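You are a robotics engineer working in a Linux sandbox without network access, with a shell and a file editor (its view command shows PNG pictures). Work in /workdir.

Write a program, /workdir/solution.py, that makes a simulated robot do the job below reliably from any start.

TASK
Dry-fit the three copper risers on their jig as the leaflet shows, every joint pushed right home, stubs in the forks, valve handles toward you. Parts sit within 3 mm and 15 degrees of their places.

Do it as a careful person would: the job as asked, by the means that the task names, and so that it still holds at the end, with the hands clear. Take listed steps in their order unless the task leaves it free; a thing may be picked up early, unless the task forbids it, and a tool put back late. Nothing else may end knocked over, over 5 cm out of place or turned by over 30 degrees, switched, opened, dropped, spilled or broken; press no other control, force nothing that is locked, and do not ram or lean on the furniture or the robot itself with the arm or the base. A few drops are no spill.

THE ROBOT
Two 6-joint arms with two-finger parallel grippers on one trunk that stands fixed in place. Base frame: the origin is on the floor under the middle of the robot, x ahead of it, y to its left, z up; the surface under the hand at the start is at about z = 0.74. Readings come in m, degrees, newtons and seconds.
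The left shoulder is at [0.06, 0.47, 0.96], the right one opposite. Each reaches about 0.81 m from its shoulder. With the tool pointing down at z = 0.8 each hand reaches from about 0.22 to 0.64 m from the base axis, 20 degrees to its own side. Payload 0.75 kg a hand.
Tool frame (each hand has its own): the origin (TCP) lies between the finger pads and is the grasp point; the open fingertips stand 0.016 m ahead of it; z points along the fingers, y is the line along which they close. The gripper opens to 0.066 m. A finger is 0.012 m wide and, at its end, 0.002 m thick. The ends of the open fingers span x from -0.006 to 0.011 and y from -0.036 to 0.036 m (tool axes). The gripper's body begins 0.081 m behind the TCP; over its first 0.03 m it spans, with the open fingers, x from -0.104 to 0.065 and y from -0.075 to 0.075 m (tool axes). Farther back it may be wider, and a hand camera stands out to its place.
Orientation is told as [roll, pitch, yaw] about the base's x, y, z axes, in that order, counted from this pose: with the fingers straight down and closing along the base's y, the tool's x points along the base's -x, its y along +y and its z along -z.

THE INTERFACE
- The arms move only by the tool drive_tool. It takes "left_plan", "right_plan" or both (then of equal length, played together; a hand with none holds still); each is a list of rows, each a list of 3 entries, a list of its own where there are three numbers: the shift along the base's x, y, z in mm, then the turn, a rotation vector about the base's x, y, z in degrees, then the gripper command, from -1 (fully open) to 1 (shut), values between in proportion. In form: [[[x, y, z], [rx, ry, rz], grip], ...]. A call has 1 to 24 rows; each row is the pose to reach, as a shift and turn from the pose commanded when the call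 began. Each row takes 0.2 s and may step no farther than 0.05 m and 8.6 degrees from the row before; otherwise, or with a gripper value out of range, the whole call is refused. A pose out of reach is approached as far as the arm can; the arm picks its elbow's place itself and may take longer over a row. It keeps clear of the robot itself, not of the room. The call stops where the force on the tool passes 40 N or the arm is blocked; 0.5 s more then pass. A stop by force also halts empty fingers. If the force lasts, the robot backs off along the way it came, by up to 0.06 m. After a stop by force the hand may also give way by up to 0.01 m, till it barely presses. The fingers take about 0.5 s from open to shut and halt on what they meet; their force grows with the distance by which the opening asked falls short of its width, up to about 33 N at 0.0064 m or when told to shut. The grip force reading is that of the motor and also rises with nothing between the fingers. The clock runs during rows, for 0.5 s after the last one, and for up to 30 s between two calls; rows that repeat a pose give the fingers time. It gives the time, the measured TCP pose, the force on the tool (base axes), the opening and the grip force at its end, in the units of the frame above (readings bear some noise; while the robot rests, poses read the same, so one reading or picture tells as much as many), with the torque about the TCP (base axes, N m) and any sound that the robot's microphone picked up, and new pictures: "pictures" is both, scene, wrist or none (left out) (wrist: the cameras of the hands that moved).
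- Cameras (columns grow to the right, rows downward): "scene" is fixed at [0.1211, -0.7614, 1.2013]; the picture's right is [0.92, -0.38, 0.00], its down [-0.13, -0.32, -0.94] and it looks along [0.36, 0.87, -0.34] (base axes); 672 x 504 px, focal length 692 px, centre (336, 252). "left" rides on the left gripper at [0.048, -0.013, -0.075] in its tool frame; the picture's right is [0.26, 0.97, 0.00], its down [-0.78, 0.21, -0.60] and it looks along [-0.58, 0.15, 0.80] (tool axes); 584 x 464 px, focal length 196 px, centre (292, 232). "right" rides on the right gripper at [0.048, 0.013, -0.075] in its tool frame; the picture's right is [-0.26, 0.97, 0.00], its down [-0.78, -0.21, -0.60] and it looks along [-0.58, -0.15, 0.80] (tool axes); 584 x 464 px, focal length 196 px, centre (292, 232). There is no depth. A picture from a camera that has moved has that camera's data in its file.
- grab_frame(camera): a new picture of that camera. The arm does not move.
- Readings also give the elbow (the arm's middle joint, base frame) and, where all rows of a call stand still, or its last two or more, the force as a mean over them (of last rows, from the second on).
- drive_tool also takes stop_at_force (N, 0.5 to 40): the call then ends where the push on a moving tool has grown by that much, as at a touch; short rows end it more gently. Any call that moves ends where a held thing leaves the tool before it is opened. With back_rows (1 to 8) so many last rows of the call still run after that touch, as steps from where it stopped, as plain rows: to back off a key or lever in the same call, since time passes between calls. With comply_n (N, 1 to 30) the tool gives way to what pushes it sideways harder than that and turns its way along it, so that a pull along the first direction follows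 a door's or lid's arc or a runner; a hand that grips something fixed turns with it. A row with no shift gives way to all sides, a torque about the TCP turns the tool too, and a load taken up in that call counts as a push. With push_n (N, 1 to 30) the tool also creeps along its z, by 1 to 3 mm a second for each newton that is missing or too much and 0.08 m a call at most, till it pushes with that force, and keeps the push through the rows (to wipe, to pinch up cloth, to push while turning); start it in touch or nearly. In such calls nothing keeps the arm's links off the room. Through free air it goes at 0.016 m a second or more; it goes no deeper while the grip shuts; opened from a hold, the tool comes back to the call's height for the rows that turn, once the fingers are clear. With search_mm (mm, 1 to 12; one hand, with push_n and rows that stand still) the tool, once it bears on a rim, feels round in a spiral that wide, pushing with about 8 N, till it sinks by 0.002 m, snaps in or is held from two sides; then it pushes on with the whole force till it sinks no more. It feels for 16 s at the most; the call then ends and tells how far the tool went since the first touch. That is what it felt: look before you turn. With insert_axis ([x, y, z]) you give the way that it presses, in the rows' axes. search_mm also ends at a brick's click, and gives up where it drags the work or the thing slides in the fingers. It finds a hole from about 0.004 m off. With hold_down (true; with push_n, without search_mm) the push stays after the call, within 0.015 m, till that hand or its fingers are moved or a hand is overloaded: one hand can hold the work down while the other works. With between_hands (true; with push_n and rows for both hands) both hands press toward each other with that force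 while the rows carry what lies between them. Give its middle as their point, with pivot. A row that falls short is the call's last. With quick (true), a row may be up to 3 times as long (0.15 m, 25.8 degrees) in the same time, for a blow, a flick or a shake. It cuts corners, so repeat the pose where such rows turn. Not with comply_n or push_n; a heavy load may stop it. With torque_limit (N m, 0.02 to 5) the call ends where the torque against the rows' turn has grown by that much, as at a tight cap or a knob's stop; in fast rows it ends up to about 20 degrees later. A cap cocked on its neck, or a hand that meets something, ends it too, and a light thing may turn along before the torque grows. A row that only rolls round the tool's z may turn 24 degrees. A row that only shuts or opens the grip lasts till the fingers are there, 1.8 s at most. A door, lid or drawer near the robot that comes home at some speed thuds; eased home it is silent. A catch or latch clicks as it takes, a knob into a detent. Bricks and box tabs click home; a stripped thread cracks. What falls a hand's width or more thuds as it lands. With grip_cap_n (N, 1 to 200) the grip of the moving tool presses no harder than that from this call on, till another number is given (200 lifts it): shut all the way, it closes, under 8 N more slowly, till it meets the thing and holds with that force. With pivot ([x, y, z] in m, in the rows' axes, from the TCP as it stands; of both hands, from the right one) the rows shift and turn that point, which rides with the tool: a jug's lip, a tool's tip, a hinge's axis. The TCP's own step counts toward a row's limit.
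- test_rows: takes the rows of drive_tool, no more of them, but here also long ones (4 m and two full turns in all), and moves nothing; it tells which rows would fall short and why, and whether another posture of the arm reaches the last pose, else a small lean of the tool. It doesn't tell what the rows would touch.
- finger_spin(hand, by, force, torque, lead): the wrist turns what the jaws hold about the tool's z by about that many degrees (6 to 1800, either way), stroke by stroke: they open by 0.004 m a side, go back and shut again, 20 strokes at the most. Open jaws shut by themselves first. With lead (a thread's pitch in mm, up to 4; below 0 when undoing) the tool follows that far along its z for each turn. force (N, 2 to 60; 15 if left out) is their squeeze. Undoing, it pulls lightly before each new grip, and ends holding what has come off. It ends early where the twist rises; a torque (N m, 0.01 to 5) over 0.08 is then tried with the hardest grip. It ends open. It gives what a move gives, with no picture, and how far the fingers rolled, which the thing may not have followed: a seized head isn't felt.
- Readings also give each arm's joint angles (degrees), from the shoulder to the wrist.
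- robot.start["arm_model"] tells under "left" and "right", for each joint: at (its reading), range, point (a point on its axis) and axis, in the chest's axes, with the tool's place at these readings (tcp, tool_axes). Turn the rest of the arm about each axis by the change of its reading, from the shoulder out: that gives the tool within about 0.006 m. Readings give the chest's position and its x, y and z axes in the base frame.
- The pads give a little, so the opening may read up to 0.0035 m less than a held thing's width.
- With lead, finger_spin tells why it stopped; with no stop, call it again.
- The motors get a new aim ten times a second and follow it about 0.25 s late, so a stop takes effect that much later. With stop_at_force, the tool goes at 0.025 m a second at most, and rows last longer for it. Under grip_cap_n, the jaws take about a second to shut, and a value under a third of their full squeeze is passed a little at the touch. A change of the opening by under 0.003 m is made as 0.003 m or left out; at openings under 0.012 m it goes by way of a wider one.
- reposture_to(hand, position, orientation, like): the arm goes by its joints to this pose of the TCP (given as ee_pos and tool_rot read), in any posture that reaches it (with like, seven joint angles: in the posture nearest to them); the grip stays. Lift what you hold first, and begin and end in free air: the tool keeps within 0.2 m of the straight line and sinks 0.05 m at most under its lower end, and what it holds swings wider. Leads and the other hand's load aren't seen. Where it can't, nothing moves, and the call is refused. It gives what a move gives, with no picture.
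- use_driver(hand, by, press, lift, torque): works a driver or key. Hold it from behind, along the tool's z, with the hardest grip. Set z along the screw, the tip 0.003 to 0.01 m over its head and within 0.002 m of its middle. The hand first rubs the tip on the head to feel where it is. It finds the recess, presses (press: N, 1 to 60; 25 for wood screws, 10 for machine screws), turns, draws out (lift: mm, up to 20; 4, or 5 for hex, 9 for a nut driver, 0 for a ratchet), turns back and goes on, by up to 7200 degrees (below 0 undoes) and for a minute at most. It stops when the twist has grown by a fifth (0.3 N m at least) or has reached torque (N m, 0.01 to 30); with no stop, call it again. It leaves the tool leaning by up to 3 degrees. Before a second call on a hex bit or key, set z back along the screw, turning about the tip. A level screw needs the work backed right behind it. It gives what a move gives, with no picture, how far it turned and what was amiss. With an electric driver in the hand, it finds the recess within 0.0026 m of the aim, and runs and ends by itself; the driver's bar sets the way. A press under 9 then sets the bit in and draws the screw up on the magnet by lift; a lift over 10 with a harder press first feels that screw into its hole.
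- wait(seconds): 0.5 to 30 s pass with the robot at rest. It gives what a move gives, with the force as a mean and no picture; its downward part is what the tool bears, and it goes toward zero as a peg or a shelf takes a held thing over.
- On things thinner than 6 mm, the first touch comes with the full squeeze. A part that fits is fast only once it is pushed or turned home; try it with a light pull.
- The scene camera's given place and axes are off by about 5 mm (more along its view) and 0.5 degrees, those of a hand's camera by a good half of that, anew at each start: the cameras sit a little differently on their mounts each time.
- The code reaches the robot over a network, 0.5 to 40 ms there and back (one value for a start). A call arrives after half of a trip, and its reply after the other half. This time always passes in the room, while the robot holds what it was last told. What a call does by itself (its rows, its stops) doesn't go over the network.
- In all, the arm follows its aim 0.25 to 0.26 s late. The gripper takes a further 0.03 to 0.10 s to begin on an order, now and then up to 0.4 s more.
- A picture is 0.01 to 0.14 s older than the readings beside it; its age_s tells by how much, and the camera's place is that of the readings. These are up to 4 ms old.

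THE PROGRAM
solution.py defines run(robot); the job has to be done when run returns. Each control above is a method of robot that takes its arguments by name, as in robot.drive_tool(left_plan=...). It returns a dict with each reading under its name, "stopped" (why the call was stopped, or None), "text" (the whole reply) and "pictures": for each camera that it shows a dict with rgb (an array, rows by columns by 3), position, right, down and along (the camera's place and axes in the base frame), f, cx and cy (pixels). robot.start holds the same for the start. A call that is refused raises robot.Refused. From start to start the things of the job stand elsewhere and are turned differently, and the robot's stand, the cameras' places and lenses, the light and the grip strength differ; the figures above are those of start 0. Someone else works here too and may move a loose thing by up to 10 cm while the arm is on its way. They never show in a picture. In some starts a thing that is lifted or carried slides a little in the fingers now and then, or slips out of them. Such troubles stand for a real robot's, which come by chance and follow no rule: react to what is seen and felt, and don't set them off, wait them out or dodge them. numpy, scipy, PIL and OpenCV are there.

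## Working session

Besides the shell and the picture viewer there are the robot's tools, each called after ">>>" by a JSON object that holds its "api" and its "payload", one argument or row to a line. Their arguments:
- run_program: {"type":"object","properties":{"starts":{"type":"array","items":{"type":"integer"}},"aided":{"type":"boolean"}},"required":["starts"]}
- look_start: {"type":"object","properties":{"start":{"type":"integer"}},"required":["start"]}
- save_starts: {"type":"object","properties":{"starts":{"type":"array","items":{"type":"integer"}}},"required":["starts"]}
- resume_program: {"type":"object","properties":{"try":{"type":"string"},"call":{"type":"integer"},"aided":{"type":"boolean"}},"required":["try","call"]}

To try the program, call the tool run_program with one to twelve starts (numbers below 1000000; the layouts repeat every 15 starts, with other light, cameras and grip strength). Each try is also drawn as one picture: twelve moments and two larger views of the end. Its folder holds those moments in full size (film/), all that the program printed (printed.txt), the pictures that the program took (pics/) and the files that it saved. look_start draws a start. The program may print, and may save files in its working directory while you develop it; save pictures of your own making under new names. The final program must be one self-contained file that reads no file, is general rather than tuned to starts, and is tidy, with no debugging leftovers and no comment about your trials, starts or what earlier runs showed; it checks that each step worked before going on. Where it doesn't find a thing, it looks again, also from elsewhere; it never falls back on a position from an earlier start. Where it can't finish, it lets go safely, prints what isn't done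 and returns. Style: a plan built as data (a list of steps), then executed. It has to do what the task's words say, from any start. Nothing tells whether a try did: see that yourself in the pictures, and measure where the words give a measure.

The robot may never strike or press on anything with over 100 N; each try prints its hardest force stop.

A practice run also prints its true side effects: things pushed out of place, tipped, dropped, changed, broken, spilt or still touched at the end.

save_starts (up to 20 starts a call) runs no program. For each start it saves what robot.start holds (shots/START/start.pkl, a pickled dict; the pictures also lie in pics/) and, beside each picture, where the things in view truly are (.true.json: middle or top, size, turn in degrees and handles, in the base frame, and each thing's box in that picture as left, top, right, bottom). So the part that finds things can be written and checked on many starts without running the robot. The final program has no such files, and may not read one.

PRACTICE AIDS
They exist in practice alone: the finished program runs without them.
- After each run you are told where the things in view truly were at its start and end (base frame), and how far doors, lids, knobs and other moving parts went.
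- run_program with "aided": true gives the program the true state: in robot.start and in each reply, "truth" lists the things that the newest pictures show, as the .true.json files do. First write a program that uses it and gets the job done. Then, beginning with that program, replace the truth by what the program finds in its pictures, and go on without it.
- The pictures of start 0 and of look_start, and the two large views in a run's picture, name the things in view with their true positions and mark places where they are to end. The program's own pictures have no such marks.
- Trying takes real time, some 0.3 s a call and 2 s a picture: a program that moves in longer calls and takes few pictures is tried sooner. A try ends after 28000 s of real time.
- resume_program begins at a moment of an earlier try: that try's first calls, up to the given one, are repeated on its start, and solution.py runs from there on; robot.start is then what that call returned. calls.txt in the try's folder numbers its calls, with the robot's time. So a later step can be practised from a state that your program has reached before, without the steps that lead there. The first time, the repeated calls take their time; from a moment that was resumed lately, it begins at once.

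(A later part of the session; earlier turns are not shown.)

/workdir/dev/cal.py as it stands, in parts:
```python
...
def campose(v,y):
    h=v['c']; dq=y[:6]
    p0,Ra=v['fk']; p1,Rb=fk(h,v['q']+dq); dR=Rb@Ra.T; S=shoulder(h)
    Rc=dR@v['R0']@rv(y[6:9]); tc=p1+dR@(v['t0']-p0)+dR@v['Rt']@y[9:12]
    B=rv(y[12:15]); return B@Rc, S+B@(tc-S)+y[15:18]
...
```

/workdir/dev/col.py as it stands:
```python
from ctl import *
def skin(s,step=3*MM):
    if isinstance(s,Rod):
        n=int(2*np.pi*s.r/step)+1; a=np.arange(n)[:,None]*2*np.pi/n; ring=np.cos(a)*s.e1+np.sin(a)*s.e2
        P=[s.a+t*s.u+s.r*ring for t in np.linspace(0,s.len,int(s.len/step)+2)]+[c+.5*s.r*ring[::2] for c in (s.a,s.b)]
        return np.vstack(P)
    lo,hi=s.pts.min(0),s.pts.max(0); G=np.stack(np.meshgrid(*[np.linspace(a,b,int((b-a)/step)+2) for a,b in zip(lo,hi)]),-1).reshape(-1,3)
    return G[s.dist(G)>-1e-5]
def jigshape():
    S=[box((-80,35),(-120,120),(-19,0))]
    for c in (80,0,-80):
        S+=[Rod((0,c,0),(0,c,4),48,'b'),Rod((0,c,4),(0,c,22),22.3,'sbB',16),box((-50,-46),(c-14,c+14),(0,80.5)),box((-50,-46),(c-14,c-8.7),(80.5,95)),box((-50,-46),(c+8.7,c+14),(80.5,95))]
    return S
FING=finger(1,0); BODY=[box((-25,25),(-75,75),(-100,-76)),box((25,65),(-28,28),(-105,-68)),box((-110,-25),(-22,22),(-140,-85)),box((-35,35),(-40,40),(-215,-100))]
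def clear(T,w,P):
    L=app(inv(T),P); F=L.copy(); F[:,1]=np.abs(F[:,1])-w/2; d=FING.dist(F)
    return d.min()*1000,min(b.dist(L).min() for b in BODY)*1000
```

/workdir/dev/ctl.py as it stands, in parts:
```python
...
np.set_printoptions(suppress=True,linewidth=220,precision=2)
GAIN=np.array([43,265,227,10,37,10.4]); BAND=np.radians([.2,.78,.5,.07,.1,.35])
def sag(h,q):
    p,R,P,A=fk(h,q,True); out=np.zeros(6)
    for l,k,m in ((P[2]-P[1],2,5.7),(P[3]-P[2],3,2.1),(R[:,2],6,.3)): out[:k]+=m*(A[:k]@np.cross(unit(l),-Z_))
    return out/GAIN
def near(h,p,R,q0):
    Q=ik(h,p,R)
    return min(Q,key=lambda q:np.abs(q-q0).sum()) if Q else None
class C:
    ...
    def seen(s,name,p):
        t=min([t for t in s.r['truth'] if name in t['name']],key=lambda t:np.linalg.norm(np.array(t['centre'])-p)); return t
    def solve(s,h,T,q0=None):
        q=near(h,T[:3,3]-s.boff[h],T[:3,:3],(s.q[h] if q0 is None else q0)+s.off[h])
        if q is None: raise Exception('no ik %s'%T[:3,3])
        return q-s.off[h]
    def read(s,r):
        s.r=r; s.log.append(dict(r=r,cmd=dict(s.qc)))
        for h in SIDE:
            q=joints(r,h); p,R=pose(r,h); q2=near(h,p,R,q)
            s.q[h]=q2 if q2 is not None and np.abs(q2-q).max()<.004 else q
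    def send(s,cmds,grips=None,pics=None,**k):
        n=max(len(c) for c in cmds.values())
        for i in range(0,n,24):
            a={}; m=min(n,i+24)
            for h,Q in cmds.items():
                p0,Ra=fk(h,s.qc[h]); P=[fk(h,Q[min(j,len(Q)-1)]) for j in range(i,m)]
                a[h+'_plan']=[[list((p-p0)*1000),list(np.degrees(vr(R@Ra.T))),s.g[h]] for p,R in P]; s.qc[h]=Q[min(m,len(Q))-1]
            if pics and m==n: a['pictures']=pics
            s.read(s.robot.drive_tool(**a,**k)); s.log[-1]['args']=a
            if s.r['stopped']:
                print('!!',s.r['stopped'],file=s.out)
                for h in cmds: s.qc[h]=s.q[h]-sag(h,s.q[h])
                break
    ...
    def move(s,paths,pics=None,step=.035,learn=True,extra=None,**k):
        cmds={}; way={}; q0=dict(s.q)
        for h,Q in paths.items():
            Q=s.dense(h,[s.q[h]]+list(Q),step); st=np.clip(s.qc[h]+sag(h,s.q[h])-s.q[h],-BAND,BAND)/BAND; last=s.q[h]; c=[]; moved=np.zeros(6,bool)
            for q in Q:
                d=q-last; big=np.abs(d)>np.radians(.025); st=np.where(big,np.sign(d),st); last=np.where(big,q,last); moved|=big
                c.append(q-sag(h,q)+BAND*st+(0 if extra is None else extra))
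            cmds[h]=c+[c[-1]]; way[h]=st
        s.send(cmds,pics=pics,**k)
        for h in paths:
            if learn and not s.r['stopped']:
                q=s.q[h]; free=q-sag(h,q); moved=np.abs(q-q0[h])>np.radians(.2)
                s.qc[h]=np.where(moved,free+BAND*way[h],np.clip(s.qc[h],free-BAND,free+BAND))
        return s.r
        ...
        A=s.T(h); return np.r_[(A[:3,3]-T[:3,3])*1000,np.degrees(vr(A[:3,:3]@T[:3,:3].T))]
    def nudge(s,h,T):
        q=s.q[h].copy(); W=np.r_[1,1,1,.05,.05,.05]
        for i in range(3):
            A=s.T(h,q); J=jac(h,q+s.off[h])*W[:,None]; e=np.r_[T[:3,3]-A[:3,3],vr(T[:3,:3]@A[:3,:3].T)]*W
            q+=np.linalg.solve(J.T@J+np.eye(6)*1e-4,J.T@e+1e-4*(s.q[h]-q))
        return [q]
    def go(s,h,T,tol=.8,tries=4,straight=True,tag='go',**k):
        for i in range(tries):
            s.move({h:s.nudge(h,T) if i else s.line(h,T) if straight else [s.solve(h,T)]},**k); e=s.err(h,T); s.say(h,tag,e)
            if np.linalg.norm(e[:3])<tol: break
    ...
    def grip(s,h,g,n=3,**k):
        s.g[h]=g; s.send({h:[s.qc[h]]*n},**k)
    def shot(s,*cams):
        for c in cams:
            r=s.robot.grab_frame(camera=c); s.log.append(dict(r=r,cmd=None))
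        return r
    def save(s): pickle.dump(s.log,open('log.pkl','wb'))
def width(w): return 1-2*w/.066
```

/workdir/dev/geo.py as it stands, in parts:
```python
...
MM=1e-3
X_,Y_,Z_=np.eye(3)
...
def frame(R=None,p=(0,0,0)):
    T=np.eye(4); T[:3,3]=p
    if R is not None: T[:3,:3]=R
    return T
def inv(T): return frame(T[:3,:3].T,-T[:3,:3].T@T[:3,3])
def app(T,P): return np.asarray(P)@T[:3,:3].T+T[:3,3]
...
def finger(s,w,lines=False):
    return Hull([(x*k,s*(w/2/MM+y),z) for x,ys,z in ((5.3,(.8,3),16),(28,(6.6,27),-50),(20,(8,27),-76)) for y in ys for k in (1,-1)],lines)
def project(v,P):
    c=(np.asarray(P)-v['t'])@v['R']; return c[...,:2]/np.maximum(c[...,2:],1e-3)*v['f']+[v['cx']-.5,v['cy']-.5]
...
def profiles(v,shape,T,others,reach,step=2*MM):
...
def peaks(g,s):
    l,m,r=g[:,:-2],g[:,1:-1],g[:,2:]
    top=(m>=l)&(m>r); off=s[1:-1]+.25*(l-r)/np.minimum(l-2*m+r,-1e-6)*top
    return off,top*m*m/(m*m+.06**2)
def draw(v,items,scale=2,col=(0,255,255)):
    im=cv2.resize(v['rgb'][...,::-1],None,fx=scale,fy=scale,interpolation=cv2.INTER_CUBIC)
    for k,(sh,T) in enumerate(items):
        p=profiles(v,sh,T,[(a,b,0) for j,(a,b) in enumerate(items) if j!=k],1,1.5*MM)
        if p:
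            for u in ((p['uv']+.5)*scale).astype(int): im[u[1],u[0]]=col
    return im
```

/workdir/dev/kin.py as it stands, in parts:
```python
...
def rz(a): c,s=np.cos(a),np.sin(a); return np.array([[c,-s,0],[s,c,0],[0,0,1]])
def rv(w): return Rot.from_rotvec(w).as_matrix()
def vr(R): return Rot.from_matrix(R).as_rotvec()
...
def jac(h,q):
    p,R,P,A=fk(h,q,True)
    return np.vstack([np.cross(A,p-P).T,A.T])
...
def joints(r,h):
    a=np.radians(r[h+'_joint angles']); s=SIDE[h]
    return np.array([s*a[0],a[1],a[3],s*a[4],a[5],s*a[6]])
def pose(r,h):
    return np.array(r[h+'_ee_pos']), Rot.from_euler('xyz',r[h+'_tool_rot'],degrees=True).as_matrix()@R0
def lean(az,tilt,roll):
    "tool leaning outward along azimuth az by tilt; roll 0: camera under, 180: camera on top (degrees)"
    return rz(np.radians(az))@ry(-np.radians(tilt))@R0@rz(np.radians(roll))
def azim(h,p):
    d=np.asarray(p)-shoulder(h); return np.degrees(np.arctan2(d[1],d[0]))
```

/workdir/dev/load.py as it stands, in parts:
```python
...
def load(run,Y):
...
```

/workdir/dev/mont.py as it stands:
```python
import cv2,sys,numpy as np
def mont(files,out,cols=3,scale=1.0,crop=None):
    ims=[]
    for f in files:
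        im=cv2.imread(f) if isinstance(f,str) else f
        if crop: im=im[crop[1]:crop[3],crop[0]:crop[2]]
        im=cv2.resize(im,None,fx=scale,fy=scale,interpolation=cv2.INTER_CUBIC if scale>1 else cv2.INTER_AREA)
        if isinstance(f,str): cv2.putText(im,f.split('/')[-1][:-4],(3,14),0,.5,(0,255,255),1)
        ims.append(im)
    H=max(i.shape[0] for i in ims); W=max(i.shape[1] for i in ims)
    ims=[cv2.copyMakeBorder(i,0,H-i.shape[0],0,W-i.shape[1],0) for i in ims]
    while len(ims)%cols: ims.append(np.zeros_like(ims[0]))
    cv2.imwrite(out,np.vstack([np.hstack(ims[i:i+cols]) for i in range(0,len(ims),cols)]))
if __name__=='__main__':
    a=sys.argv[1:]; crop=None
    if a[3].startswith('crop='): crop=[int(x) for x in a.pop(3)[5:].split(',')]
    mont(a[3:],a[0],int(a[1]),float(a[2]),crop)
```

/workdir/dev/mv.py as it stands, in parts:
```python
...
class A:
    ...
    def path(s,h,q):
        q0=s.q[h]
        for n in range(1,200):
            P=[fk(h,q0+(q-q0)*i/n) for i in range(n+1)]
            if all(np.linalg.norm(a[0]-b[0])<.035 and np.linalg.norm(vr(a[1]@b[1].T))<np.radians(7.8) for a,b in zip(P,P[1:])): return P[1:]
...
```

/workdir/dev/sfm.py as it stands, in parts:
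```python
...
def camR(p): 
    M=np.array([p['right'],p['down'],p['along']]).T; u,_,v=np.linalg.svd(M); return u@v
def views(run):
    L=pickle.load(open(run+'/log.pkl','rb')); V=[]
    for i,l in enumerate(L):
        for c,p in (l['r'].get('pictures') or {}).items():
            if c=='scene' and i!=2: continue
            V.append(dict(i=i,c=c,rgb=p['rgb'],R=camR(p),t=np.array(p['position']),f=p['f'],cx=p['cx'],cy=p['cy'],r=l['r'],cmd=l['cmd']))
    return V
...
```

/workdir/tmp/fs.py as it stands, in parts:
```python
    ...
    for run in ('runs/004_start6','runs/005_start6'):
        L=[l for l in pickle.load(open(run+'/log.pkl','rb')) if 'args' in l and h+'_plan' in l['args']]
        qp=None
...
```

```bash
cd /workdir; R=$(ls -d runs/* | tail -1); grep -v "^right\|^chest\|elbow\|^truth" $R/exp.txt | cut -c1-330; python3 dev/mont.py tmp/m.png 3 1 $(ls $R/pics/*.png | grep -v scene | grep -v 000_ | tail -6)
```

```text
[4] go [ 1.29  1.98 -2.69  0.96 -0.39  0.43] F [0.3, -1.4, 1.4] [0.04, 0.03, 0.06] w 0.0299 0.1
[5] go [-2.81 -1.76  2.04 -0.44 -0.05 -0.33] F [-0.1, -1.2, 1.6] [0.11, 0.06, 0.0] w 0.0299 0.1
[6] go [ 0.05 -0.67  0.17 -0.05  0.09 -0.19] F [-3.2, 2.1, 3.2] [0.07, 0.04, -0.01] w 0.0299 0.0
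   truth before [0.408, 0.172, 0.778] 0 [0.746, 0.811] tcp [405.75 171.97 804.57]
[7] shut [ 1.6  -0.94  0.47  0.04  0.17  0.05] F [-4.4, 3.9, 3.4] [0.0, -0.03, 0.06] w 0.0134 25.3
   truth shut [0.409, 0.172, 0.779] 2 [0.746, 0.812] tcp [407.3  171.7  804.87]
[9] go [-0.32 -2.28  2.34 -0.22 -0.25 -0.04] F [-1.0, -0.2, -5.0] [-0.05, -0.05, 0.0] w 0.0134 24.7
   truth up [0.409, 0.173, 0.87] 2 [0.837, 0.903] tcp [405.39 170.36 896.74]
[10] go [ 3.47  4.09  1.73 -0.21  0.51  1.09] F [-8.2, 4.5, 0.5] [-0.05, -0.07, -0.05] w 0.0134 24.6
[11] go [ 0.1   2.2  -2.39 -0.09 -0.21  0.08] F [1.4, 0.2, 2.1] [0.02, 0.06, 0.02] w 0.0134 25.1
[12] go [-0.74 -0.55 -1.24  0.17  0.32  0.08] F [-6.4, 5.1, 1.1] [-0.02, -0.05, 0.03] w 0.0134 25.3
[13] go [-0.19 -0.51 -0.95  0.14 -0.53 -0.24] F [9.7, -4.5, -3.1] [0.01, 0.06, -0.01] w 0.0134 24.9
[14] go [ 0.26 -2.68  3.68 -0.38  0.07 -0.03] F [-0.4, 0.5, -3.6] [0.05, 0.01, -0.11] w 0.0134 25.6
   truth hover [0.545, 0.079, 0.822] 4 [0.789, 0.855] tcp [543.6   78.92 848.08]
shift [-1.4   0.92]
[17] go [ 0.65  0.02  0.24  0.13 -0.23 -0.19] F [7.3, -5.1, -2.5] [0.04, 0.07, -0.01] w 0.0134 25.3
   truth hover2 [0.544, 0.08, 0.82] 4 [0.787, 0.853] tcp [542.85  79.85 846.32]
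!! stopped in row 10 (left hand): it sank and bears again, or is held from two sides; the commanded pose is now the measured one
[20] search [  7.33  -8.38 -20.96  -2.76  -2.76   0.36] F [0.6, 1.0, 1.2] [0.09, -0.06, 0.08] w 0.0114 24.8
clock: 44.7
left_ee_pos: [0.5323, 0.0655, 0.8122]
left_tool_rot: [7.1, 40.5, 111.5]
left_wrist_force: [0.6, 1.0, 1.2]
left_mean force: [-0.2, -0.19, 9.5]
left_torque: [0.09, -0.06, 0.08]
left_width: 0.0114
left_grasp_force: 24.8
left_joint angles: [31.6, 49.1, 0.0, 70.7, -131.8, -40.8, -71.8]
left joints allow a turn about the tool's z of: [100.0, -240.0]
the left tool went since the first touch: [0.0029, -0.0065, -0.0172]
stopped in row 10 (left hand): it sank and bears again, or is held from two sides; the commanded pose is now the measured one
   truth search [0.549, 0.078, 0.806] 8 [0.772, 0.839] tcp [549.52  71.46 822.12]
clock: 46.3
left_ee_pos: [0.5322, 0.0655, 0.8122]
left_tool_rot: [7.1, 40.5, 111.4]
left_wrist_force: [-0.2, 0.5, 1.7]
left_mean force: [0.35, 0.26, 1.66]
left_torque: [0.02, -0.06, 0.05]
left_width: 0.0114
left_grasp_force: 25.3
left_joint angles: [31.6, 49.1, 0.0, 70.7, -131.8, -40.8, -71.8]
[23] open [  7.32  -8.39 -20.85  -2.76  -2.76   0.26] F [-1.2, 0.7, 0.6] [-0.02, -0.03, 0.07] w 0.0304 0.1
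   truth open [0.548, 0.079, 0.806] 6 [0.773, 0.839] tcp [549.52  71.45 822.23]
```

View /workdir/tmp/m.png

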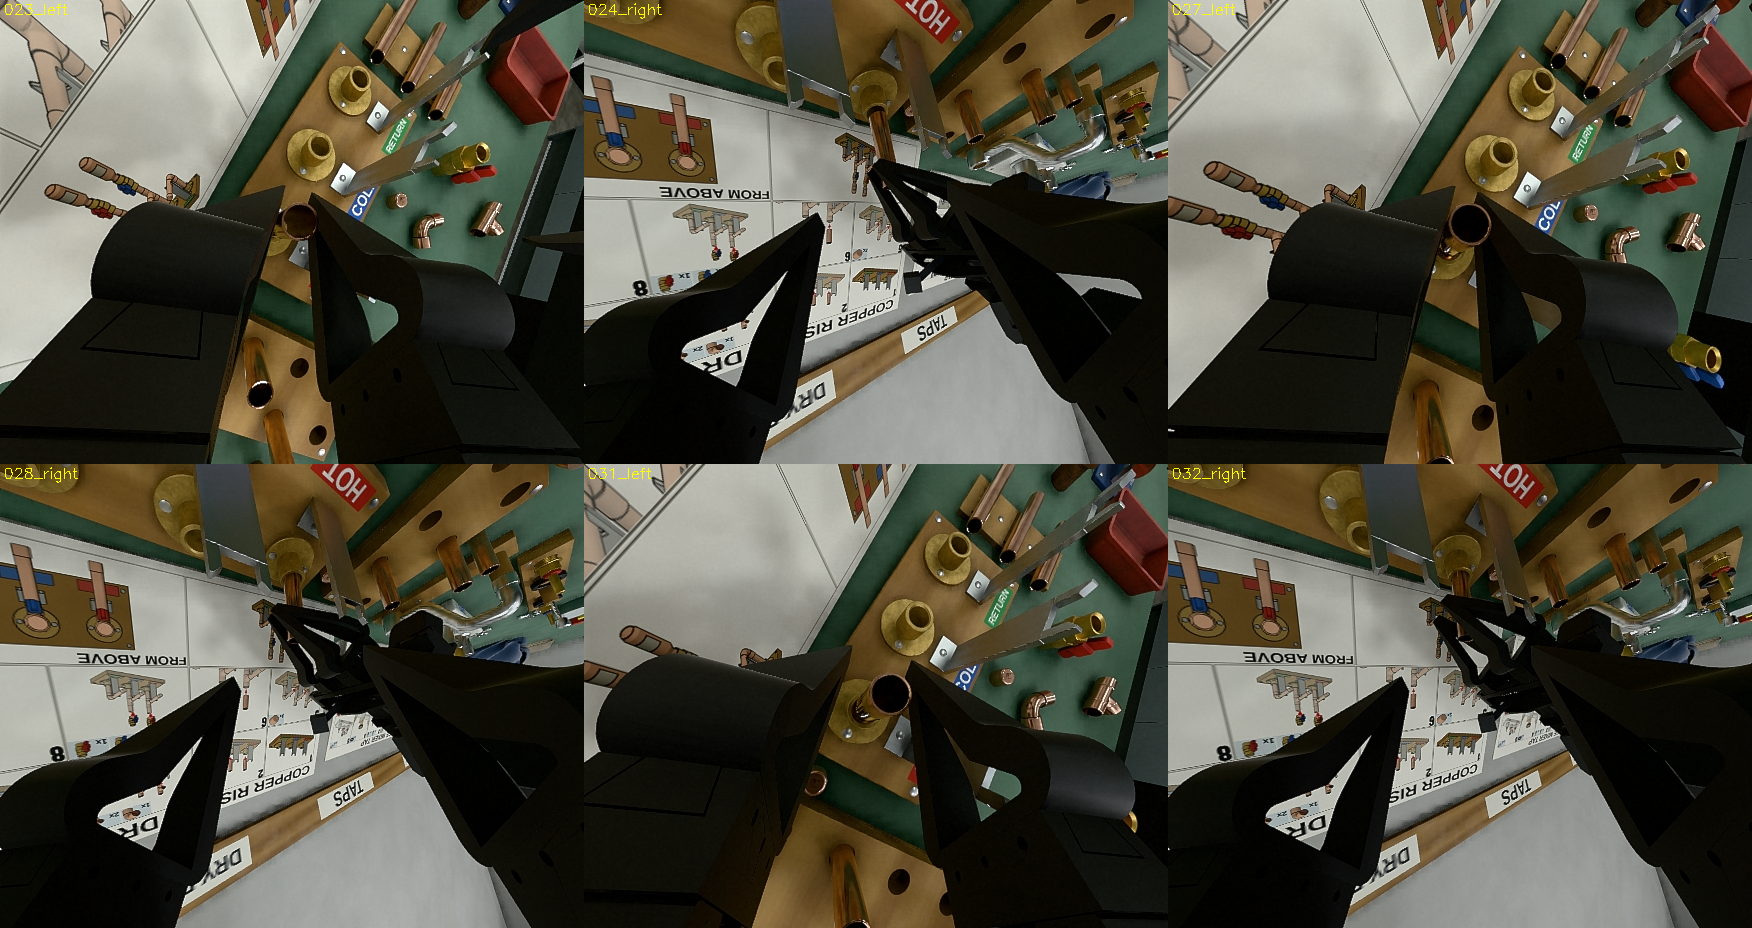

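```bash
cd /workdir; cat > dev/fit.py <<'E'
from col import *
from scipy.linalg import block_diag
from cal import campose,camR
class Thing:
    def __init__(s,name,shape,T): s.name,s.shape,s.T=name,shape,T
def tube(L): return [Rod((0,0,0),(0,0,L),15.9,'sab')]
def twist(T,x,c=None):
    c=T[:3,3] if c is None else c
    return frame(rv(x[3:])@T[:3,:3],c+rv(x[3:])@(T[:3,3]-c)+x[:3])
def spread(R,lin,ang,lever=np.zeros(3)):
    "root of a pose's covariance: mm and degrees along the axes R, turning about a point at lever"
    A=block_diag(R*np.array(lin)*MM,R*np.radians(ang)); A[:3,3:]=np.cross(lever,A[3:,3:].T).T
    return A
def view(c,cam):
    r=c.shot(cam); p=r['pictures'][cam]; return mkview(p,cam,c.q,{h:c.r[h+'_width'] for h in SIDE},c.Y)
def mkview(p,cam,qs,ws,Y):
    q=qs[cam]; y=Y[int(cam=='left')].copy(); y[12:15]=0
    v=dict(c=cam,rgb=p['rgb'],f=p['f'],cx=p['cx'],cy=p['cy'],R0=camR(p),t0=np.array(p['position']),q=q,fk=fk(cam,q)); v['Rt']=v['fk'][1]
    v['R'],v['t']=campose(v,y); v['own']=[]
    for h in SIDE:
        y=Y[int(h=='left')]; a,R=fk(h,qs[h]+y[:6])
        v['own'].append(([finger(s,ws[h]+.002) for s in (1,-1)]+(BODY if h!=cam else []),frame(R,a+y[15:18]),1*MM))
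    return v
def align(views,things,free,cam=(1.,.2),reach=(12,4),seed=0):
    rng=np.random.default_rng(seed)
    roots=[free[t] for t in free]+[spread(np.eye(3),[cam[0]]*3,[cam[1]]*3)]*len(views); n=6*len(roots); z=np.zeros(n)
    T0=[t.T for t in free]+[frame(v['R'],v['t']) for v in views]; slot={t:i for i,t in enumerate(free)}
    for rc in reach:
        J,O,W,who=[],[],[],[]
        for k,v in enumerate(views,len(free)):
            for t in things:
                p=profiles(v,t.shape,t.T,[(u.shape,u.T,0) for u in things if u is not t],rc,(1.5 if t in free else 4)*MM)
                if not p: continue
                j=np.zeros((len(p['P']),n)); j[:,6*k:6*k+6]=-np.c_[p['G'],np.cross(p['P']-v['t'],p['G'])]@roots[k]
                if t in free: i=slot[t]; j[:,6*i:6*i+6]=np.c_[p['G'],np.cross(p['P']-t.T[:3,3],p['G'])]@roots[i]
                o,w=peaks(p['g'],p['s']); J.append(j); O.append(o); W.append(w); who.append(np.full(len(j),slot.get(t,-1)))
        J,O,W,who=map(np.concatenate,(J,O,W,who)); grid=np.arange(-rc,rc+.01,.25)
        def settle(d,rows,cols,sigs):
            j=J[rows]; jc=j[:,cols]; d=d.copy()
            for sig in sigs:
                at=j@d; k=W[rows]*np.exp(-.5*((O[rows]-at[:,None])/sig)**2); tot=k.sum(1); m=(k*O[rows]).sum(1)/(tot+1e-9); w=tot/(tot+.2)*.5
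                H=jc.T@(jc*w[:,None])+np.eye(jc.shape[1]); d[cols]+=np.linalg.solve(H,jc.T@(w*(m-at))-(z+d)[cols])
            return d,.5*np.log1p(np.minimum(tot,1)/.2).sum()-.5*((z+d)[cols]**2).sum(),H,tot
        d=np.zeros(n); every=np.arange(n)
        if rc==reach[0]:
            if (who<0).any(): d=settle(d,who<0,every,(2,2,1.5,1.5,1,1))[0]
            for i in range(len(free)):
                rows=who==i; cols=every[6*i:6*i+6]
                if not rows.any(): continue
                L=np.log1p((W[rows][:,:,None]*np.exp(-.5*((O[rows][:,:,None]-grid)/1.3)**2)).max(1)/.2)
                S=rng.normal(size=(1500,6))*1.2; at=(J[rows]@d)[None]+S@J[rows][:,cols].T
                sc=.5*L[np.arange(rows.sum()),np.clip(np.rint((at+rc)*4).astype(int),0,len(grid)-1)].sum(1)-.5*(S*S).sum(1)
                tries=[]
                for s in S[np.argsort(-sc)[:12]]:
                    e=d.copy(); e[cols]=s; tries.append(settle(e,rows,cols,(1.5,1.5,1,1,.8,.8,.8)))
                d=max(tries,key=lambda x:x[1])[0]
        d,_,H,tot=settle(d,who>-2,every,(1,1,.8,.8,.7,.7)); z=z+d
        for i,t in enumerate(list(free)+views):
            T=twist(T0[i],roots[i]@z[6*i:6*i+6])
            if i<len(free): t.T=T
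            else: t['R'],t['t']=T[:3,:3],T[:3,3]
    A=block_diag(*roots); C=A@np.linalg.inv(H)@A.T
    return {t:dict(z=z[6*i:6*i+6],n=int((who==i).sum()),hit=float(np.minimum(tot[who==i],1).mean()),sd=np.sqrt(np.diag(C))[6*i:6*i+6]*np.repeat([1000,57.3],3)) for t,i in slot.items()},z[6*len(free):].reshape(-1,6)
def crop(v,things,P,size=150,scale=4):
    im=draw(v,[(t.shape,t.T) for t in things],scale); u=np.clip(project(v,P).astype(int)-size//2,0,[584-size,464-size])*scale
    return im[u[1]:u[1]+size*scale,u[0]:u[0]+size*scale]
def logviews(run,Y):
    out={}
    for i,l in enumerate(pickle.load(open(run+'/log.pkl','rb'))):
        r=l['r']
        if 'left_ee_pos' in r: last=r
        for c,p in (r.get('pictures') or {}).items():
            if c!='scene' and i:
                qs={h:joints(last,h) for h in SIDE}
                for h in SIDE:
                    q=near(h,*pose(last,h),qs[h])
                    if q is not None and np.abs(q-qs[h]).max()<.004: qs[h]=q
                out[i]=mkview(p,c,qs,{h:last[h+'_width'] for h in SIDE},Y); out[i]['r']=last
    return out
E
cat > tmp/a.py <<'E'
import sys,time; sys.path.insert(0,'/workdir/dev')
from fit import *
Y=pickle.load(open('tmp/cal45.pkl','rb'))[2]; V=logviews('runs/008_start6',Y); print(list(V))
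J=Thing('jig',jigshape(),frame(rz(np.radians(.4)),(.5439,.0016,.7594))); ims=[]
for a,b,dz in ((15,16,58.5),(18,19,58.5),(21,22,50),(24,25,50)):
    vs=[V[a],V[b]]; Tt=V[a]['own'][1][1]; t=Thing('t',tube(65),frame(None,Tt[:3,3]-[0,0,dz/1000])); t0=time.time()
    r=align(vs,[J,t],{t:spread(np.eye(3),(1.5,1.5,2),(3,3,0),np.array([0,0,.055]))})
    print(r[0][t],r[1],time.time()-t0,sep='\n'); print('tip',app(inv(J.T),t.T[:3,3])*1000,'axis',np.degrees(t.T[:3,2][:2]),'centre',app(inv(J.T),app(t.T,[0,0,.0325]))*1000+[545,0,758],[(x['centre'],x['tilt']) for x in V[a]['r']['truth'] if 'medium' in x['name'] and x['centre'][1]<.1])
    ims.append(np.hstack([crop(v,[J,t],app(t.T,[0,0,.025]),120,4) for v in vs]))
cv2.imwrite('tmp/m.png',np.vstack([np.hstack(ims[:2]),np.hstack(ims[2:])]))
E
python3 tmp/a.py
```

```text
[8, 15, 16, 18, 19, 21, 22, 24, 25]
{'z': array([-0.57,  0.56, -0.1 ,  0.3 , -0.43,  0.  ]), 'n': 171, 'hit': 0.7075763938421656, 'sd': array([0.6 , 0.52, 0.49, 0.54, 0.64, 0.  ])}
[[ 1.3   0.98  0.27  0.62  0.32  1.01]
 [-0.34  1.56 -0.01 -1.06  0.84  0.16]]
0.07302403450012207
tip [ 0.64 79.03 29.99] axis [-1.3  -0.91] centre [544.9   78.52 820.47] [([0.545, 0.079, 0.822], 4)]
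{'z': array([-0.68,  0.37, -1.42, -0.37,  0.27,  0.  ]), 'n': 184, 'hit': 0.7625956038627484, 'sd': array([0.56, 0.45, 0.53, 0.47, 0.62, 0.  ])}
[[ 1.02  0.61 -0.04  0.58  0.21  0.93]
 [-0.27  1.55 -0.04 -0.99  0.9   0.2 ]]
0.06106710433959961
tip [-2.3  77.75 25.58] axis [0.81 1.12] centre [543.16  78.38 816.07] [([0.544, 0.08, 0.82], 4)]
{'z': array([-0.64,  1.36, -1.21, -1.07,  1.58,  0.  ]), 'n': 146, 'hit': 0.5159909657569427, 'sd': array([0.71, 0.62, 0.52, 0.63, 0.72, 0.  ])}
[[ 1.08  1.14  0.21  0.67  0.32  1.35]
 [-0.54  1.88  0.07 -0.87  0.83  0.15]]
0.05932307243347168
tip [ 0.59 68.81 10.31] axis [4.74 3.21] centre [548.29  70.61 800.64] [([0.549, 0.078, 0.806], 8)]
{'z': array([-0.6 , -0.8 ,  0.35, -1.31, -1.57,  0.  ]), 'n': 188, 'hit': 0.22290660806589116, 'sd': array([0.36, 0.39, 0.35, 0.41, 0.4 , 0.  ])}
[[ 1.38  1.37  0.07  0.43  0.57  1.22]
 [-0.2   1.64 -0.05 -0.99  0.83  0.05]]
0.07071304321289062
tip [ 9.69 64.79 13.53] axis [-4.7   3.93] centre [552.04  67.04 803.84] [([0.548, 0.079, 0.806], 6)]
```

View /workdir/tmp/m.png

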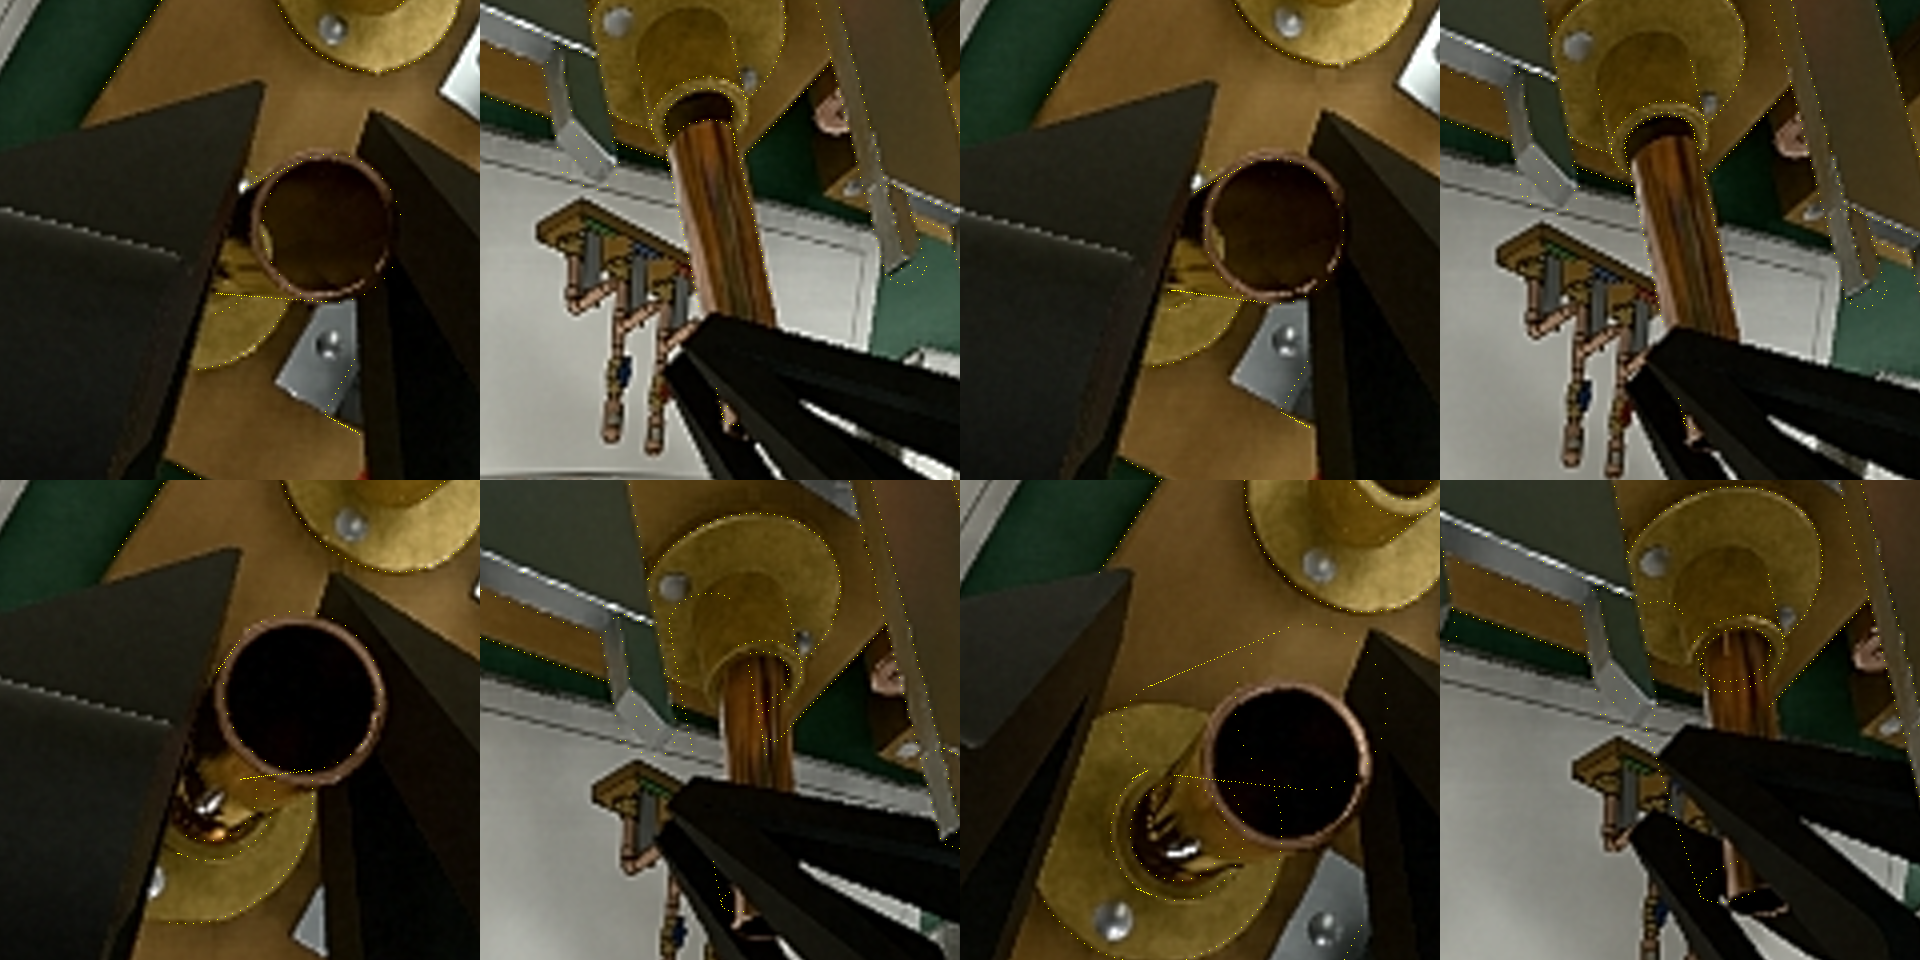

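```bash
cd /workdir; tail -8 runs/008_start6/calls.txt | cut -c1-150; cat > solution.py <<'E'
import sys; sys.path.insert(0,'/workdir/dev')
from fit import *
def G(h,p,tilt,roll=0,daz=0,az=None): return frame(lean(azim(h,p)+daz if az is None else az,tilt,roll),p)
def up(T,z,x=0,y=0): return frame(p=(x*MM,y*MM,z*MM))@T
def run(robot):
    out=open('exp.txt','w'); print(list(robot.start),file=out)
    if 'left_ee_pos' not in robot.start: robot.start=robot.wait(seconds=.5)
    c=C(robot,pickle.load(open('/workdir/tmp/cal45.pkl','rb'))[2],out)
    def tr(tag):
        t=c.seen('medium',c.T(h)[:3,3]); print('   truth',tag,t['centre'],t['tilt'],t['foot_top_z'],'tcp',c.T(h)[:3,3]*1000,c.r.get(h+'_mean force'),file=out); return t
    try:
        J=frame(rz(np.radians(.4)),(.5439,.0016,.7594)); h='left'; c.g[h]=width(.03)
        p=app(J,np.array([0,80,22+48])*MM); T=G(h,p,40,170,az=-78)
        c.go(h,up(T,0,3,0)); tr('at'); c.grip(h,1); tr('shut'); c.go(h,T,tries=1,learn=False); tr('straight')
        for F,z in ((3,-1),(6,-2),(9,-3),(12,-4),(16,-5),(20,-6),(25,-7),(0,-7)):
            q=c.solve(h,up(T,z)); ex=jac(h,q)[:3].T@[0,0,-F]/GAIN
            c.send({h:[q-sag(h,q)+ex+BAND*[0,1,0,0,0,0]*(F>0)]*4}); c.say(h,f'F{F}',c.err(h,T)); tr('')
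        c.shot('left','right')
        for F in (-3,-6,-9,-12,-16,-20,0):
            q=c.solve(h,up(T,-5)); ex=jac(h,q)[:3].T@[0,0,-F]/GAIN
            c.send({h:[q-sag(h,q)+ex-BAND*[0,1,0,0,0,0]*(F<0)]*4}); c.say(h,f'F{F}',c.err(h,T)); tr('')
        c.shot('left','right')
    finally: c.save(); out.close()
E
```

```text
19 29.9 s grab_frame
20 44.7 s drive_tool
21 44.8 s grab_frame
22 44.8 s grab_frame
23 46.3 s wait
24 47.6 s drive_tool
25 47.6 s grab_frame
26 47.7 s grab_frame
```

>>> {"api": "resume_program", "payload": {
  "try": "008_start6",
  "call": 26,
  "aided": true
}}

```text
start 6: the program crashed; ended at 63 s after 14 calls; force stops 0; side effects: rs medium1 is still touched; picture: runs/009_start6/film.png
truly, at the start (base frame, m): medium cut tube middle [0.408, 0.172, 0.778], turned 90.0 degrees; medium cut tube middle [0.456, 0.218, 0.778], turned 90.0 degrees; medium cut tube middle [0.504, 0.172, 0.778], turned 90.0 degrees; bright copper tee middle [0.29, 0.131, 0.749], turned -154.0 degrees; bright copper tee middle [0.291, -0.084, 0.749], turned 169.0 degrees; bright copper elbow middle [0.38, -0.019, 0.749], turned 176.0 degrees; long cut tube middle [0.538, -0.19, 0.754], turned 0.0 degrees; bright end cap middle [0.546, 0.14, 0.747], turned 58.0 degrees; long cut tube middle [0.49, -0.19, 0.754], turned 0.0 degrees; bright end cap middle [0.433, -0.026, 0.747], turned 80.0 degrees; long cut tube middle [0.442, -0.19, 0.754], turned 0.0 degrees; bright end cap middle [0.425, 0.062, 0.747], turned 7.0 degrees; short cut tube middle [0.306, 0.251, 0.762], turned 70.0 degrees; short cut tube middle [0.437, 0.276, 0.762], turned -10.0 degrees; red-handled ball valve middle [0.385, -0.103, 0.765], turned -90.0 degrees;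 water hammer arrester middle [0.363, 0.21, 0.78], turned 49.0 degrees
truly, at the end (base frame, m): medium cut tube middle [0.545, 0.081, 0.8], turned 57.0 degrees; medium cut tube middle [0.456, 0.218, 0.778], turned 90.0 degrees; medium cut tube middle [0.504, 0.172, 0.778], turned 90.0 degrees; bright copper tee middle [0.29, 0.131, 0.749], turned -154.0 degrees; bright copper tee middle [0.291, -0.084, 0.749], turned 169.0 degrees; bright copper elbow middle [0.38, -0.019, 0.749], turned 176.0 degrees; long cut tube middle [0.538, -0.19, 0.754], turned 0.0 degrees; bright end cap middle [0.546, 0.14, 0.747], turned 58.0 degrees; long cut tube middle [0.49, -0.19, 0.754], turned 0.0 degrees; bright end cap middle [0.433, -0.026, 0.747], turned 80.0 degrees; long cut tube middle [0.442, -0.19, 0.754], turned 0.0 degrees; bright end cap middle [0.425, 0.062, 0.747], turned 7.0 degrees; short cut tube middle [0.306, 0.251, 0.762], turned 70.0 degrees; short cut tube middle [0.437, 0.276, 0.762], turned -10.0 degrees; red-handled ball valve middle [0.385, -0.103, 0.765], turned -90.0 degrees; water hammer arrester middle [0.363, 0.21, 0.78], turned 49.0 degrees
Traceback (most recent call last):
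  File "solution.py", line 17, in run
    c.send({h:[q-sag(h,q)+ex+BAND*[0,1,0,0,0,0]*(F>0)]*4}); c.say(h,f'F{F}',c.err(h,T)); tr('')
    ~~~~~~^^^^^^^^^^^^^^^^^^^^^^^^^^^^^^^^^^^^^^^^^^^^^^^^
  File "/workdir/dev/ctl.py", line 38, in send
    s.read(s.robot.drive_tool(**a,**k)); s.log[-1]['args']=a
           ~~~~~~~~~~~~~~~~~~^^^^^^^^^
Refused: row 1 steps farther than a row can; nothing moved
```

```bash
cd /workdir; R=$(ls -d runs/* | tail -1); grep -v "^right\|^chest\|elbow\|^truth" $R/exp.txt | cut -c1-230
```

```text
[1] go [-0.82 -0.39 -1.59  0.16  0.25  0.06] F [-0.4, 0.3, -4.3] [0.01, -0.08, -0.01] w 0.0304 0.1
[2] go [-0.32 -1.05  0.15  0.03 -0.19 -0.29] F [4.3, -2.1, -3.6] [0.07, 0.1, -0.03] w 0.0304 0.1
[3] go [-2.43  1.85 -2.66  0.01  0.6   0.18] F [3.2, -3.1, -3.1] [0.01, -0.04, -0.01] w 0.0304 0.0
[4] go [ 4.02  0.25  3.74 -0.25 -0.55  0.38] F [-8.5, 3.8, 2.4] [0.07, -0.05, 0.01] w 0.0304 0.2
   truth at [0.548, 0.079, 0.806] 6 [0.773, 0.839] tcp [550.36  81.85 833.14] None
   truth shut [0.549, 0.079, 0.806] 8 [0.772, 0.84] tcp [549.06  80.28 833.55] [-7.83, 4.77, 2.48]
[6] go [ 2.78 -0.08  4.46 -0.13 -0.98 -0.27] F [10.2, -5.4, -1.6] [0.05, -0.06, -0.04] w 0.0139 24.9
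   truth straight [0.547, 0.081, 0.806] 5 [0.773, 0.84] tcp [546.13  81.52 833.86] None
[7] F3 [ 2.27  0.56  3.84  0.43 -1.08 -0.65] F [-6.3, 1.9, 8.2] [-0.07, -0.06, -0.01] w 0.0138 24.6
   truth  [0.547, 0.081, 0.806] 4 [0.772, 0.839] tcp [545.61  82.16 833.24] [-5.11, 2.57, 7.32]
[8] F6 [ 1.25  0.04  0.79  1.34 -1.51 -1.42] F [-1.9, -1.2, 9.5] [-0.07, 0.01, -0.01] w 0.0138 24.7
   truth  [0.546, 0.081, 0.803] 3 [0.77, 0.836] tcp [544.59  81.64 830.19] [-2.96, 0.7, 10.2]
[9] F9 [ 0.47 -0.74 -2.39  1.88 -1.84 -1.89] F [0.4, -2.1, 13.0] [-0.11, -0.03, 0.07] w 0.0138 25.0
   truth  [0.546, 0.081, 0.8] 2 [0.768, 0.833] tcp [543.81  80.86 827.01] [1.04, -2.35, 13.37]
[10] F12 [-0.39 -0.56 -3.31  2.59 -2.54 -2.51] F [4.7, -4.2, 15.6] [-0.14, 0.11, 0.08] w 0.0136 25.4
   truth  [0.545, 0.081, 0.8] 2 [0.768, 0.833] tcp [542.95  81.04 826.09] [4.25, -5.01, 15.15]
[11] F16 [-1.36 -0.47 -5.99  3.72 -3.41 -3.6 ] F [4.4, -6.9, 18.1] [-0.15, 0.17, -0.01] w 0.0133 24.9
   truth  [0.544, 0.081, 0.801] 3 [0.768, 0.834] tcp [541.99  81.13 823.41] [2.43, -5.01, 17.7]
[12] F20 [-1.86 -0.47 -6.21  4.29 -3.94 -4.14] F [1.1, -5.4, 22.6] [-0.19, 0.11, 0.12] w 0.0133 25.0
   truth  [0.544, 0.081, 0.801] 3 [0.768, 0.834] tcp [541.48  81.13 823.19] [2.48, -6.48, 23.09]
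[13] F25 [ -3.29   7.64 -23.83   7.55  -4.52  -5.69] F [8.7, -8.0, 18.3] [-0.31, -0.11, 0.16] w 0.0148 25.3
   truth  [0.545, 0.081, 0.8] 2 [0.768, 0.833] tcp [540.05  89.24 805.57] [7.67, -8.99, 17.68]
```

```bash
cd /workdir; cat > tmp/a.py <<'E'
import sys; sys.path.insert(0,'/workdir/dev')
from ctl import *
for run,a,b in (('009',6,14),('007',19,26)):
  L=pickle.load(open(f'runs/{run}_start6/log.pkl','rb')); h='left'
  for i,l in list(enumerate(L))[a:b]:
    r=l['r']; q=joints(r,h); qc=l['cmd'][h]; F=r.get(h+'_mean force',r[h+'_wrist_force'])
    print(i,'e',np.degrees(q-qc-sag(h,q)),'tauF',jac(h,q)[:3].T@F,'tauFT',jac(h,q).T@np.r_[F,r[h+'_torque']],[k for k in r if not k.startswith(('left_','right_','chest','left j','right j'))][3:])
  print(np.degrees(q))
E
python3 tmp/a.py
```

```text
6 e [ 0.32  0.62 -0.84  0.01  0.05  0.38] tauF [ 1.47 -0.61 -2.86 -0.29  2.01 -0.  ] tauFT [ 1.43 -0.63 -2.89 -0.21  2.03  0.07] ['truth', 'pictures']
7 e [ 0.02 -1.44 -0.81 -0.47 -0.    0.21] tauF [-0.8  -3.65 -0.83 -0.41 -0.8   0.  ] tauFT [-0.81 -3.74 -0.92 -0.43 -0.75  0.04] ['truth', 'pictures']
8 e [-0.28 -1.63 -1.38 -0.58 -0.05 -0.01] tauF [-0.84 -5.77 -2.64 -0.8  -0.25  0.  ] tauFT [-0.85 -5.8  -2.67 -0.85 -0.26 -0.  ] ['truth', 'pictures']
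9 e [-0.48 -1.92 -1.66 -1.18  0.2  -0.13] tauF [-0.69 -8.39 -5.22 -1.28  0.7  -0.  ] tauFT [-0.62 -8.47 -5.3  -1.39  0.78 -0.05] ['truth', 'pictures']
10 e [-0.68 -2.42 -1.83 -1.68  0.54  0.15] tauF [ -0.67 -10.07  -7.08  -1.62   1.47  -0.  ] tauFT [ -0.59 -10.05  -7.06  -1.81   1.44  -0.14] ['truth', 'pictures']
11 e [-0.98 -2.94 -2.28 -1.94  0.73  0.03] tauF [ -1.38 -11.39  -7.49  -1.81   1.26   0.  ] tauFT [ -1.39 -11.33  -7.42  -1.99   1.14  -0.1 ] ['truth', 'pictures']
12 e [-1.18 -3.66 -2.64 -2.9   0.92  0.11] tauF [ -2.05 -14.77  -9.59  -2.33   1.56  -0.  ] tauFT [ -1.93 -14.78  -9.6   -2.58   1.57  -0.18] ['truth', 'pictures']
13 e [-1.18 -3.22 -2.87 -1.68  1.24 -0.01] tauF [ -1.24 -12.44  -9.46  -1.95   2.48  -0.  ] tauFT [ -1.08 -12.7   -9.72  -2.21   2.72  -0.11] ['truth', 'pictures']
[-32.5  48.9  69.9 147.7 -43.8  65.8]
19 e [ 0.39 -1.21 -0.61 -5.02 -0.42  5.53] tauF [ 1.52 -7.68 -4.52 -0.03 -1.69 -0.  ] tauFT [ 1.26 -7.07 -3.91 -0.07 -1.18 -0.06] ['truth', 'pictures']
20 e [  0.49  -1.47  -0.62 -22.09  -0.54  22.11] tauF [ 0.78 -9.25 -5.64 -0.03 -2.1  -0.  ] tauFT [ 0.71 -8.42 -4.81 -0.22 -1.39 -0.21] ['truth', 'pictures']
21 e [   0.49   -1.84   -0.82 -120.85   -0.99  120.85] tauF [ 0.29 -8.72 -5.35 -0.03 -1.92  0.  ] tauFT [ 0.09 -8.02 -4.65 -0.27 -1.49 -0.26] ['left hand out of reach, approached as far as the arm can', 'truth', 'pictures']
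22 e [   0.49   -2.21   -0.92 -140.32   -1.17  140.01] tauF [ 1.18 -9.7  -5.92 -0.04 -1.93  0.  ] tauFT [ 1.09 -8.98 -5.2  -0.36 -1.49 -0.34] ['truth', 'pictures']
23 e [   0.39   -2.7    -0.71 -149.81   -2.16  149.89] tauF [  0.3  -11.87  -6.21  -0.04  -2.28  -0.  ] tauFT [  0.1  -10.89  -5.22  -0.23  -1.57  -0.22] ['truth', 'pictures']
24 e [   0.49   -2.9    -0.58 -161.71   -3.96  161.69] tauF [  1.28 -13.18  -7.06  -0.07  -2.73   0.  ] tauFT [  1.16 -12.22  -6.1   -0.29  -1.9   -0.25] ['truth', 'pictures']
25 e [ 0.29 -1.92 -0.54  5.4  -2.37 -5.16] tauF [  1.08 -10.51  -5.54  -0.06  -2.36   0.  ] tauFT [ 0.89 -9.51 -4.55 -0.25 -1.41 -0.25] ['truth', 'pictures']
[-40.1  40.8  89.5   4.5  -6.3 167.7]
```

```bash
cd /workdir; sed -i 's/GAIN=np.array(\[43,265,227,10,37,10.4\])/GAIN=np.array([95,265,250,52,130,30])/' tmp/fs.py; python3 tmp/fs.py | grep -A1 "^right\|^left" ; python3 - <<'E'
s=open('dev/ctl.py').read()
s=s.replace("GAIN=np.array([43,265,227,10,37,10.4]); BAND=np.radians([.2,.78,.5,.07,.1,.35])","GAIN=np.array([95,265,250,52,130,30]); BAND=np.radians([.2,.78,.38,.07,.1,.35])")
s=s.replace("(P[3]-P[2],3,2.1),(R[:,2],6,.3)","(P[3]-P[2],3,2.3),(R[:,2],6,.9)")
a=s.index("    def nudge"); b=s.index("    def go(")
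s=s[:a]+'''    def nudge(s,h,T,tip=np.zeros(3),slack=(.3,.3,.3)):
        best=None; W=np.r_[1/(np.array(slack)*MM),[57.3]*3]; goal=app(T,tip)
        for frozen,price in (((1,2),0),((2,),.5),((1,),.5),((),1.5)):
            q=s.q[h].copy(); use=[j for j in range(6) if j not in frozen]
            for i in range(4):
                A=s.T(h,q); J=jac(h,q+s.off[h]); J[:3]+=np.cross(J[3:].T,A[:3,:3]@tip).T; J=(J*W[:,None])[:,use]; e=np.r_[goal-app(A,tip),vr(T[:3,:3]@A[:3,:3].T)]*W
                q[use]+=np.linalg.solve(J.T@J+np.eye(len(use))*100,J.T@e+100*(s.q[h]-q)[use])
            if best is None or e@e+price<best[0]: best=(e@e+price,q)
        return [best[1]]
'''+s[b:]
s=s.replace("st=np.clip(s.qc[h]+sag(h,s.q[h])-s.q[h],-BAND,BAND)/BAND;","st=np.zeros(6);")
open('dev/ctl.py','w').write(s)
E
cat > solution.py <<'E'
import sys; sys.path.insert(0,'/workdir/dev')
from fit import *
def G(h,p,tilt,roll=0,daz=0,az=None): return frame(lean(azim(h,p)+daz if az is None else az,tilt,roll),p)
def up(T,z,x=0,y=0): return frame(p=(x*MM,y*MM,z*MM))@T
def run(robot):
    out=open('exp.txt','w')
    if 'left_ee_pos' not in robot.start: robot.start=robot.wait(seconds=.5)
    c=C(robot,pickle.load(open('/workdir/tmp/cal45.pkl','rb'))[2],out); rng=np.random.default_rng(0)
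    def tr(tag):
        t=c.seen('medium',c.T(h)[:3,3]); print('   truth',tag,t['centre'],t['tilt'],t['foot_top_z'],'tcp',c.T(h)[:3,3]*1000,file=out); return t
    try:
        J=Thing('jig',jigshape(),frame(rz(np.radians(.4)),(.5439,.0016,.7594))); h='left'; c.g[h]=1
        c.go('right',G('right',np.array([.50,.045,.885]),30,0,az=60),tries=1)
        t=Thing('t',tube(65),frame(None,c.T(h)[:3,3]-[0,0,.0585])); ims=[]
        for k in range(3):
            vs=[view(c,'left'),view(c,'right')]
            r=align(vs,[J,t],{t:spread(np.eye(3),(1.5,1.5,2),(3,3,0),np.array([0,0,.055]))}); tr('fit')
            print('tip',app(inv(J.T),t.T[:3,3])*1000,'axis',np.degrees(t.T[:3,2][:2]),r[0][t],file=out); ims.append(np.hstack([crop(v,[J,t],app(t.T,[0,0,.025]),150,4) for v in vs]))
            Gp=inv(c.T(h))@t.T; T=frame(rv(np.cross(t.T[:3,2],Z_))@t.T[:3,:3],app(J.T,[0,.08,.022]))@inv(Gp); tip=Gp[:3,3]
            if k<2: c.move({h:c.nudge(h,up(T,5),tip)}); t.T=c.T(h)@Gp
        cv2.imwrite('fit.png',np.vstack(ims))
        def at(): return (app(c.T(h),tip)-app(T,tip))*1000
        for k in range(40):
            o=rng.uniform(-2,2,2)*(k>9)
            c.move({h:c.nudge(h,up(T,3,*o),tip)},learn=False); c.move({h:c.nudge(h,up(T,2.5,*o),tip,(.3,.3,1))}); a=at()
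            c.move({h:c.nudge(h,up(T,-5,*o),tip)},learn=False,step=.002); t=c.seen('medium',c.T(h)[:3,3])
            print(k,'aim',o,'hover',a,'down',at(),'F',c.r[h+'_wrist_force'],t['centre'],t['tilt'],file=out)
    finally: c.save(); out.close()
E
```

```text
right 45 cmd offset [0.95 1.38 8.47] [-1.05 -0.89 -0.04] rms deg [0.14 0.21 0.37 0.11 0.3  0.2 ]
db [0.18 0.76 0.52 0.06 0.06 0.41] M [ 5.31  2.18  0.81 -0.08]
--
left 27 cmd offset [-0.75 -1.11  9.03] [ 1.03 -0.71  0.1 ] rms deg [0.18 0.17 0.29 0.36 0.24 0.33]
db [0.29 0.77 0.58 0.12 0.19 0.34] M [6.16 2.18 0.98 0.16]
```

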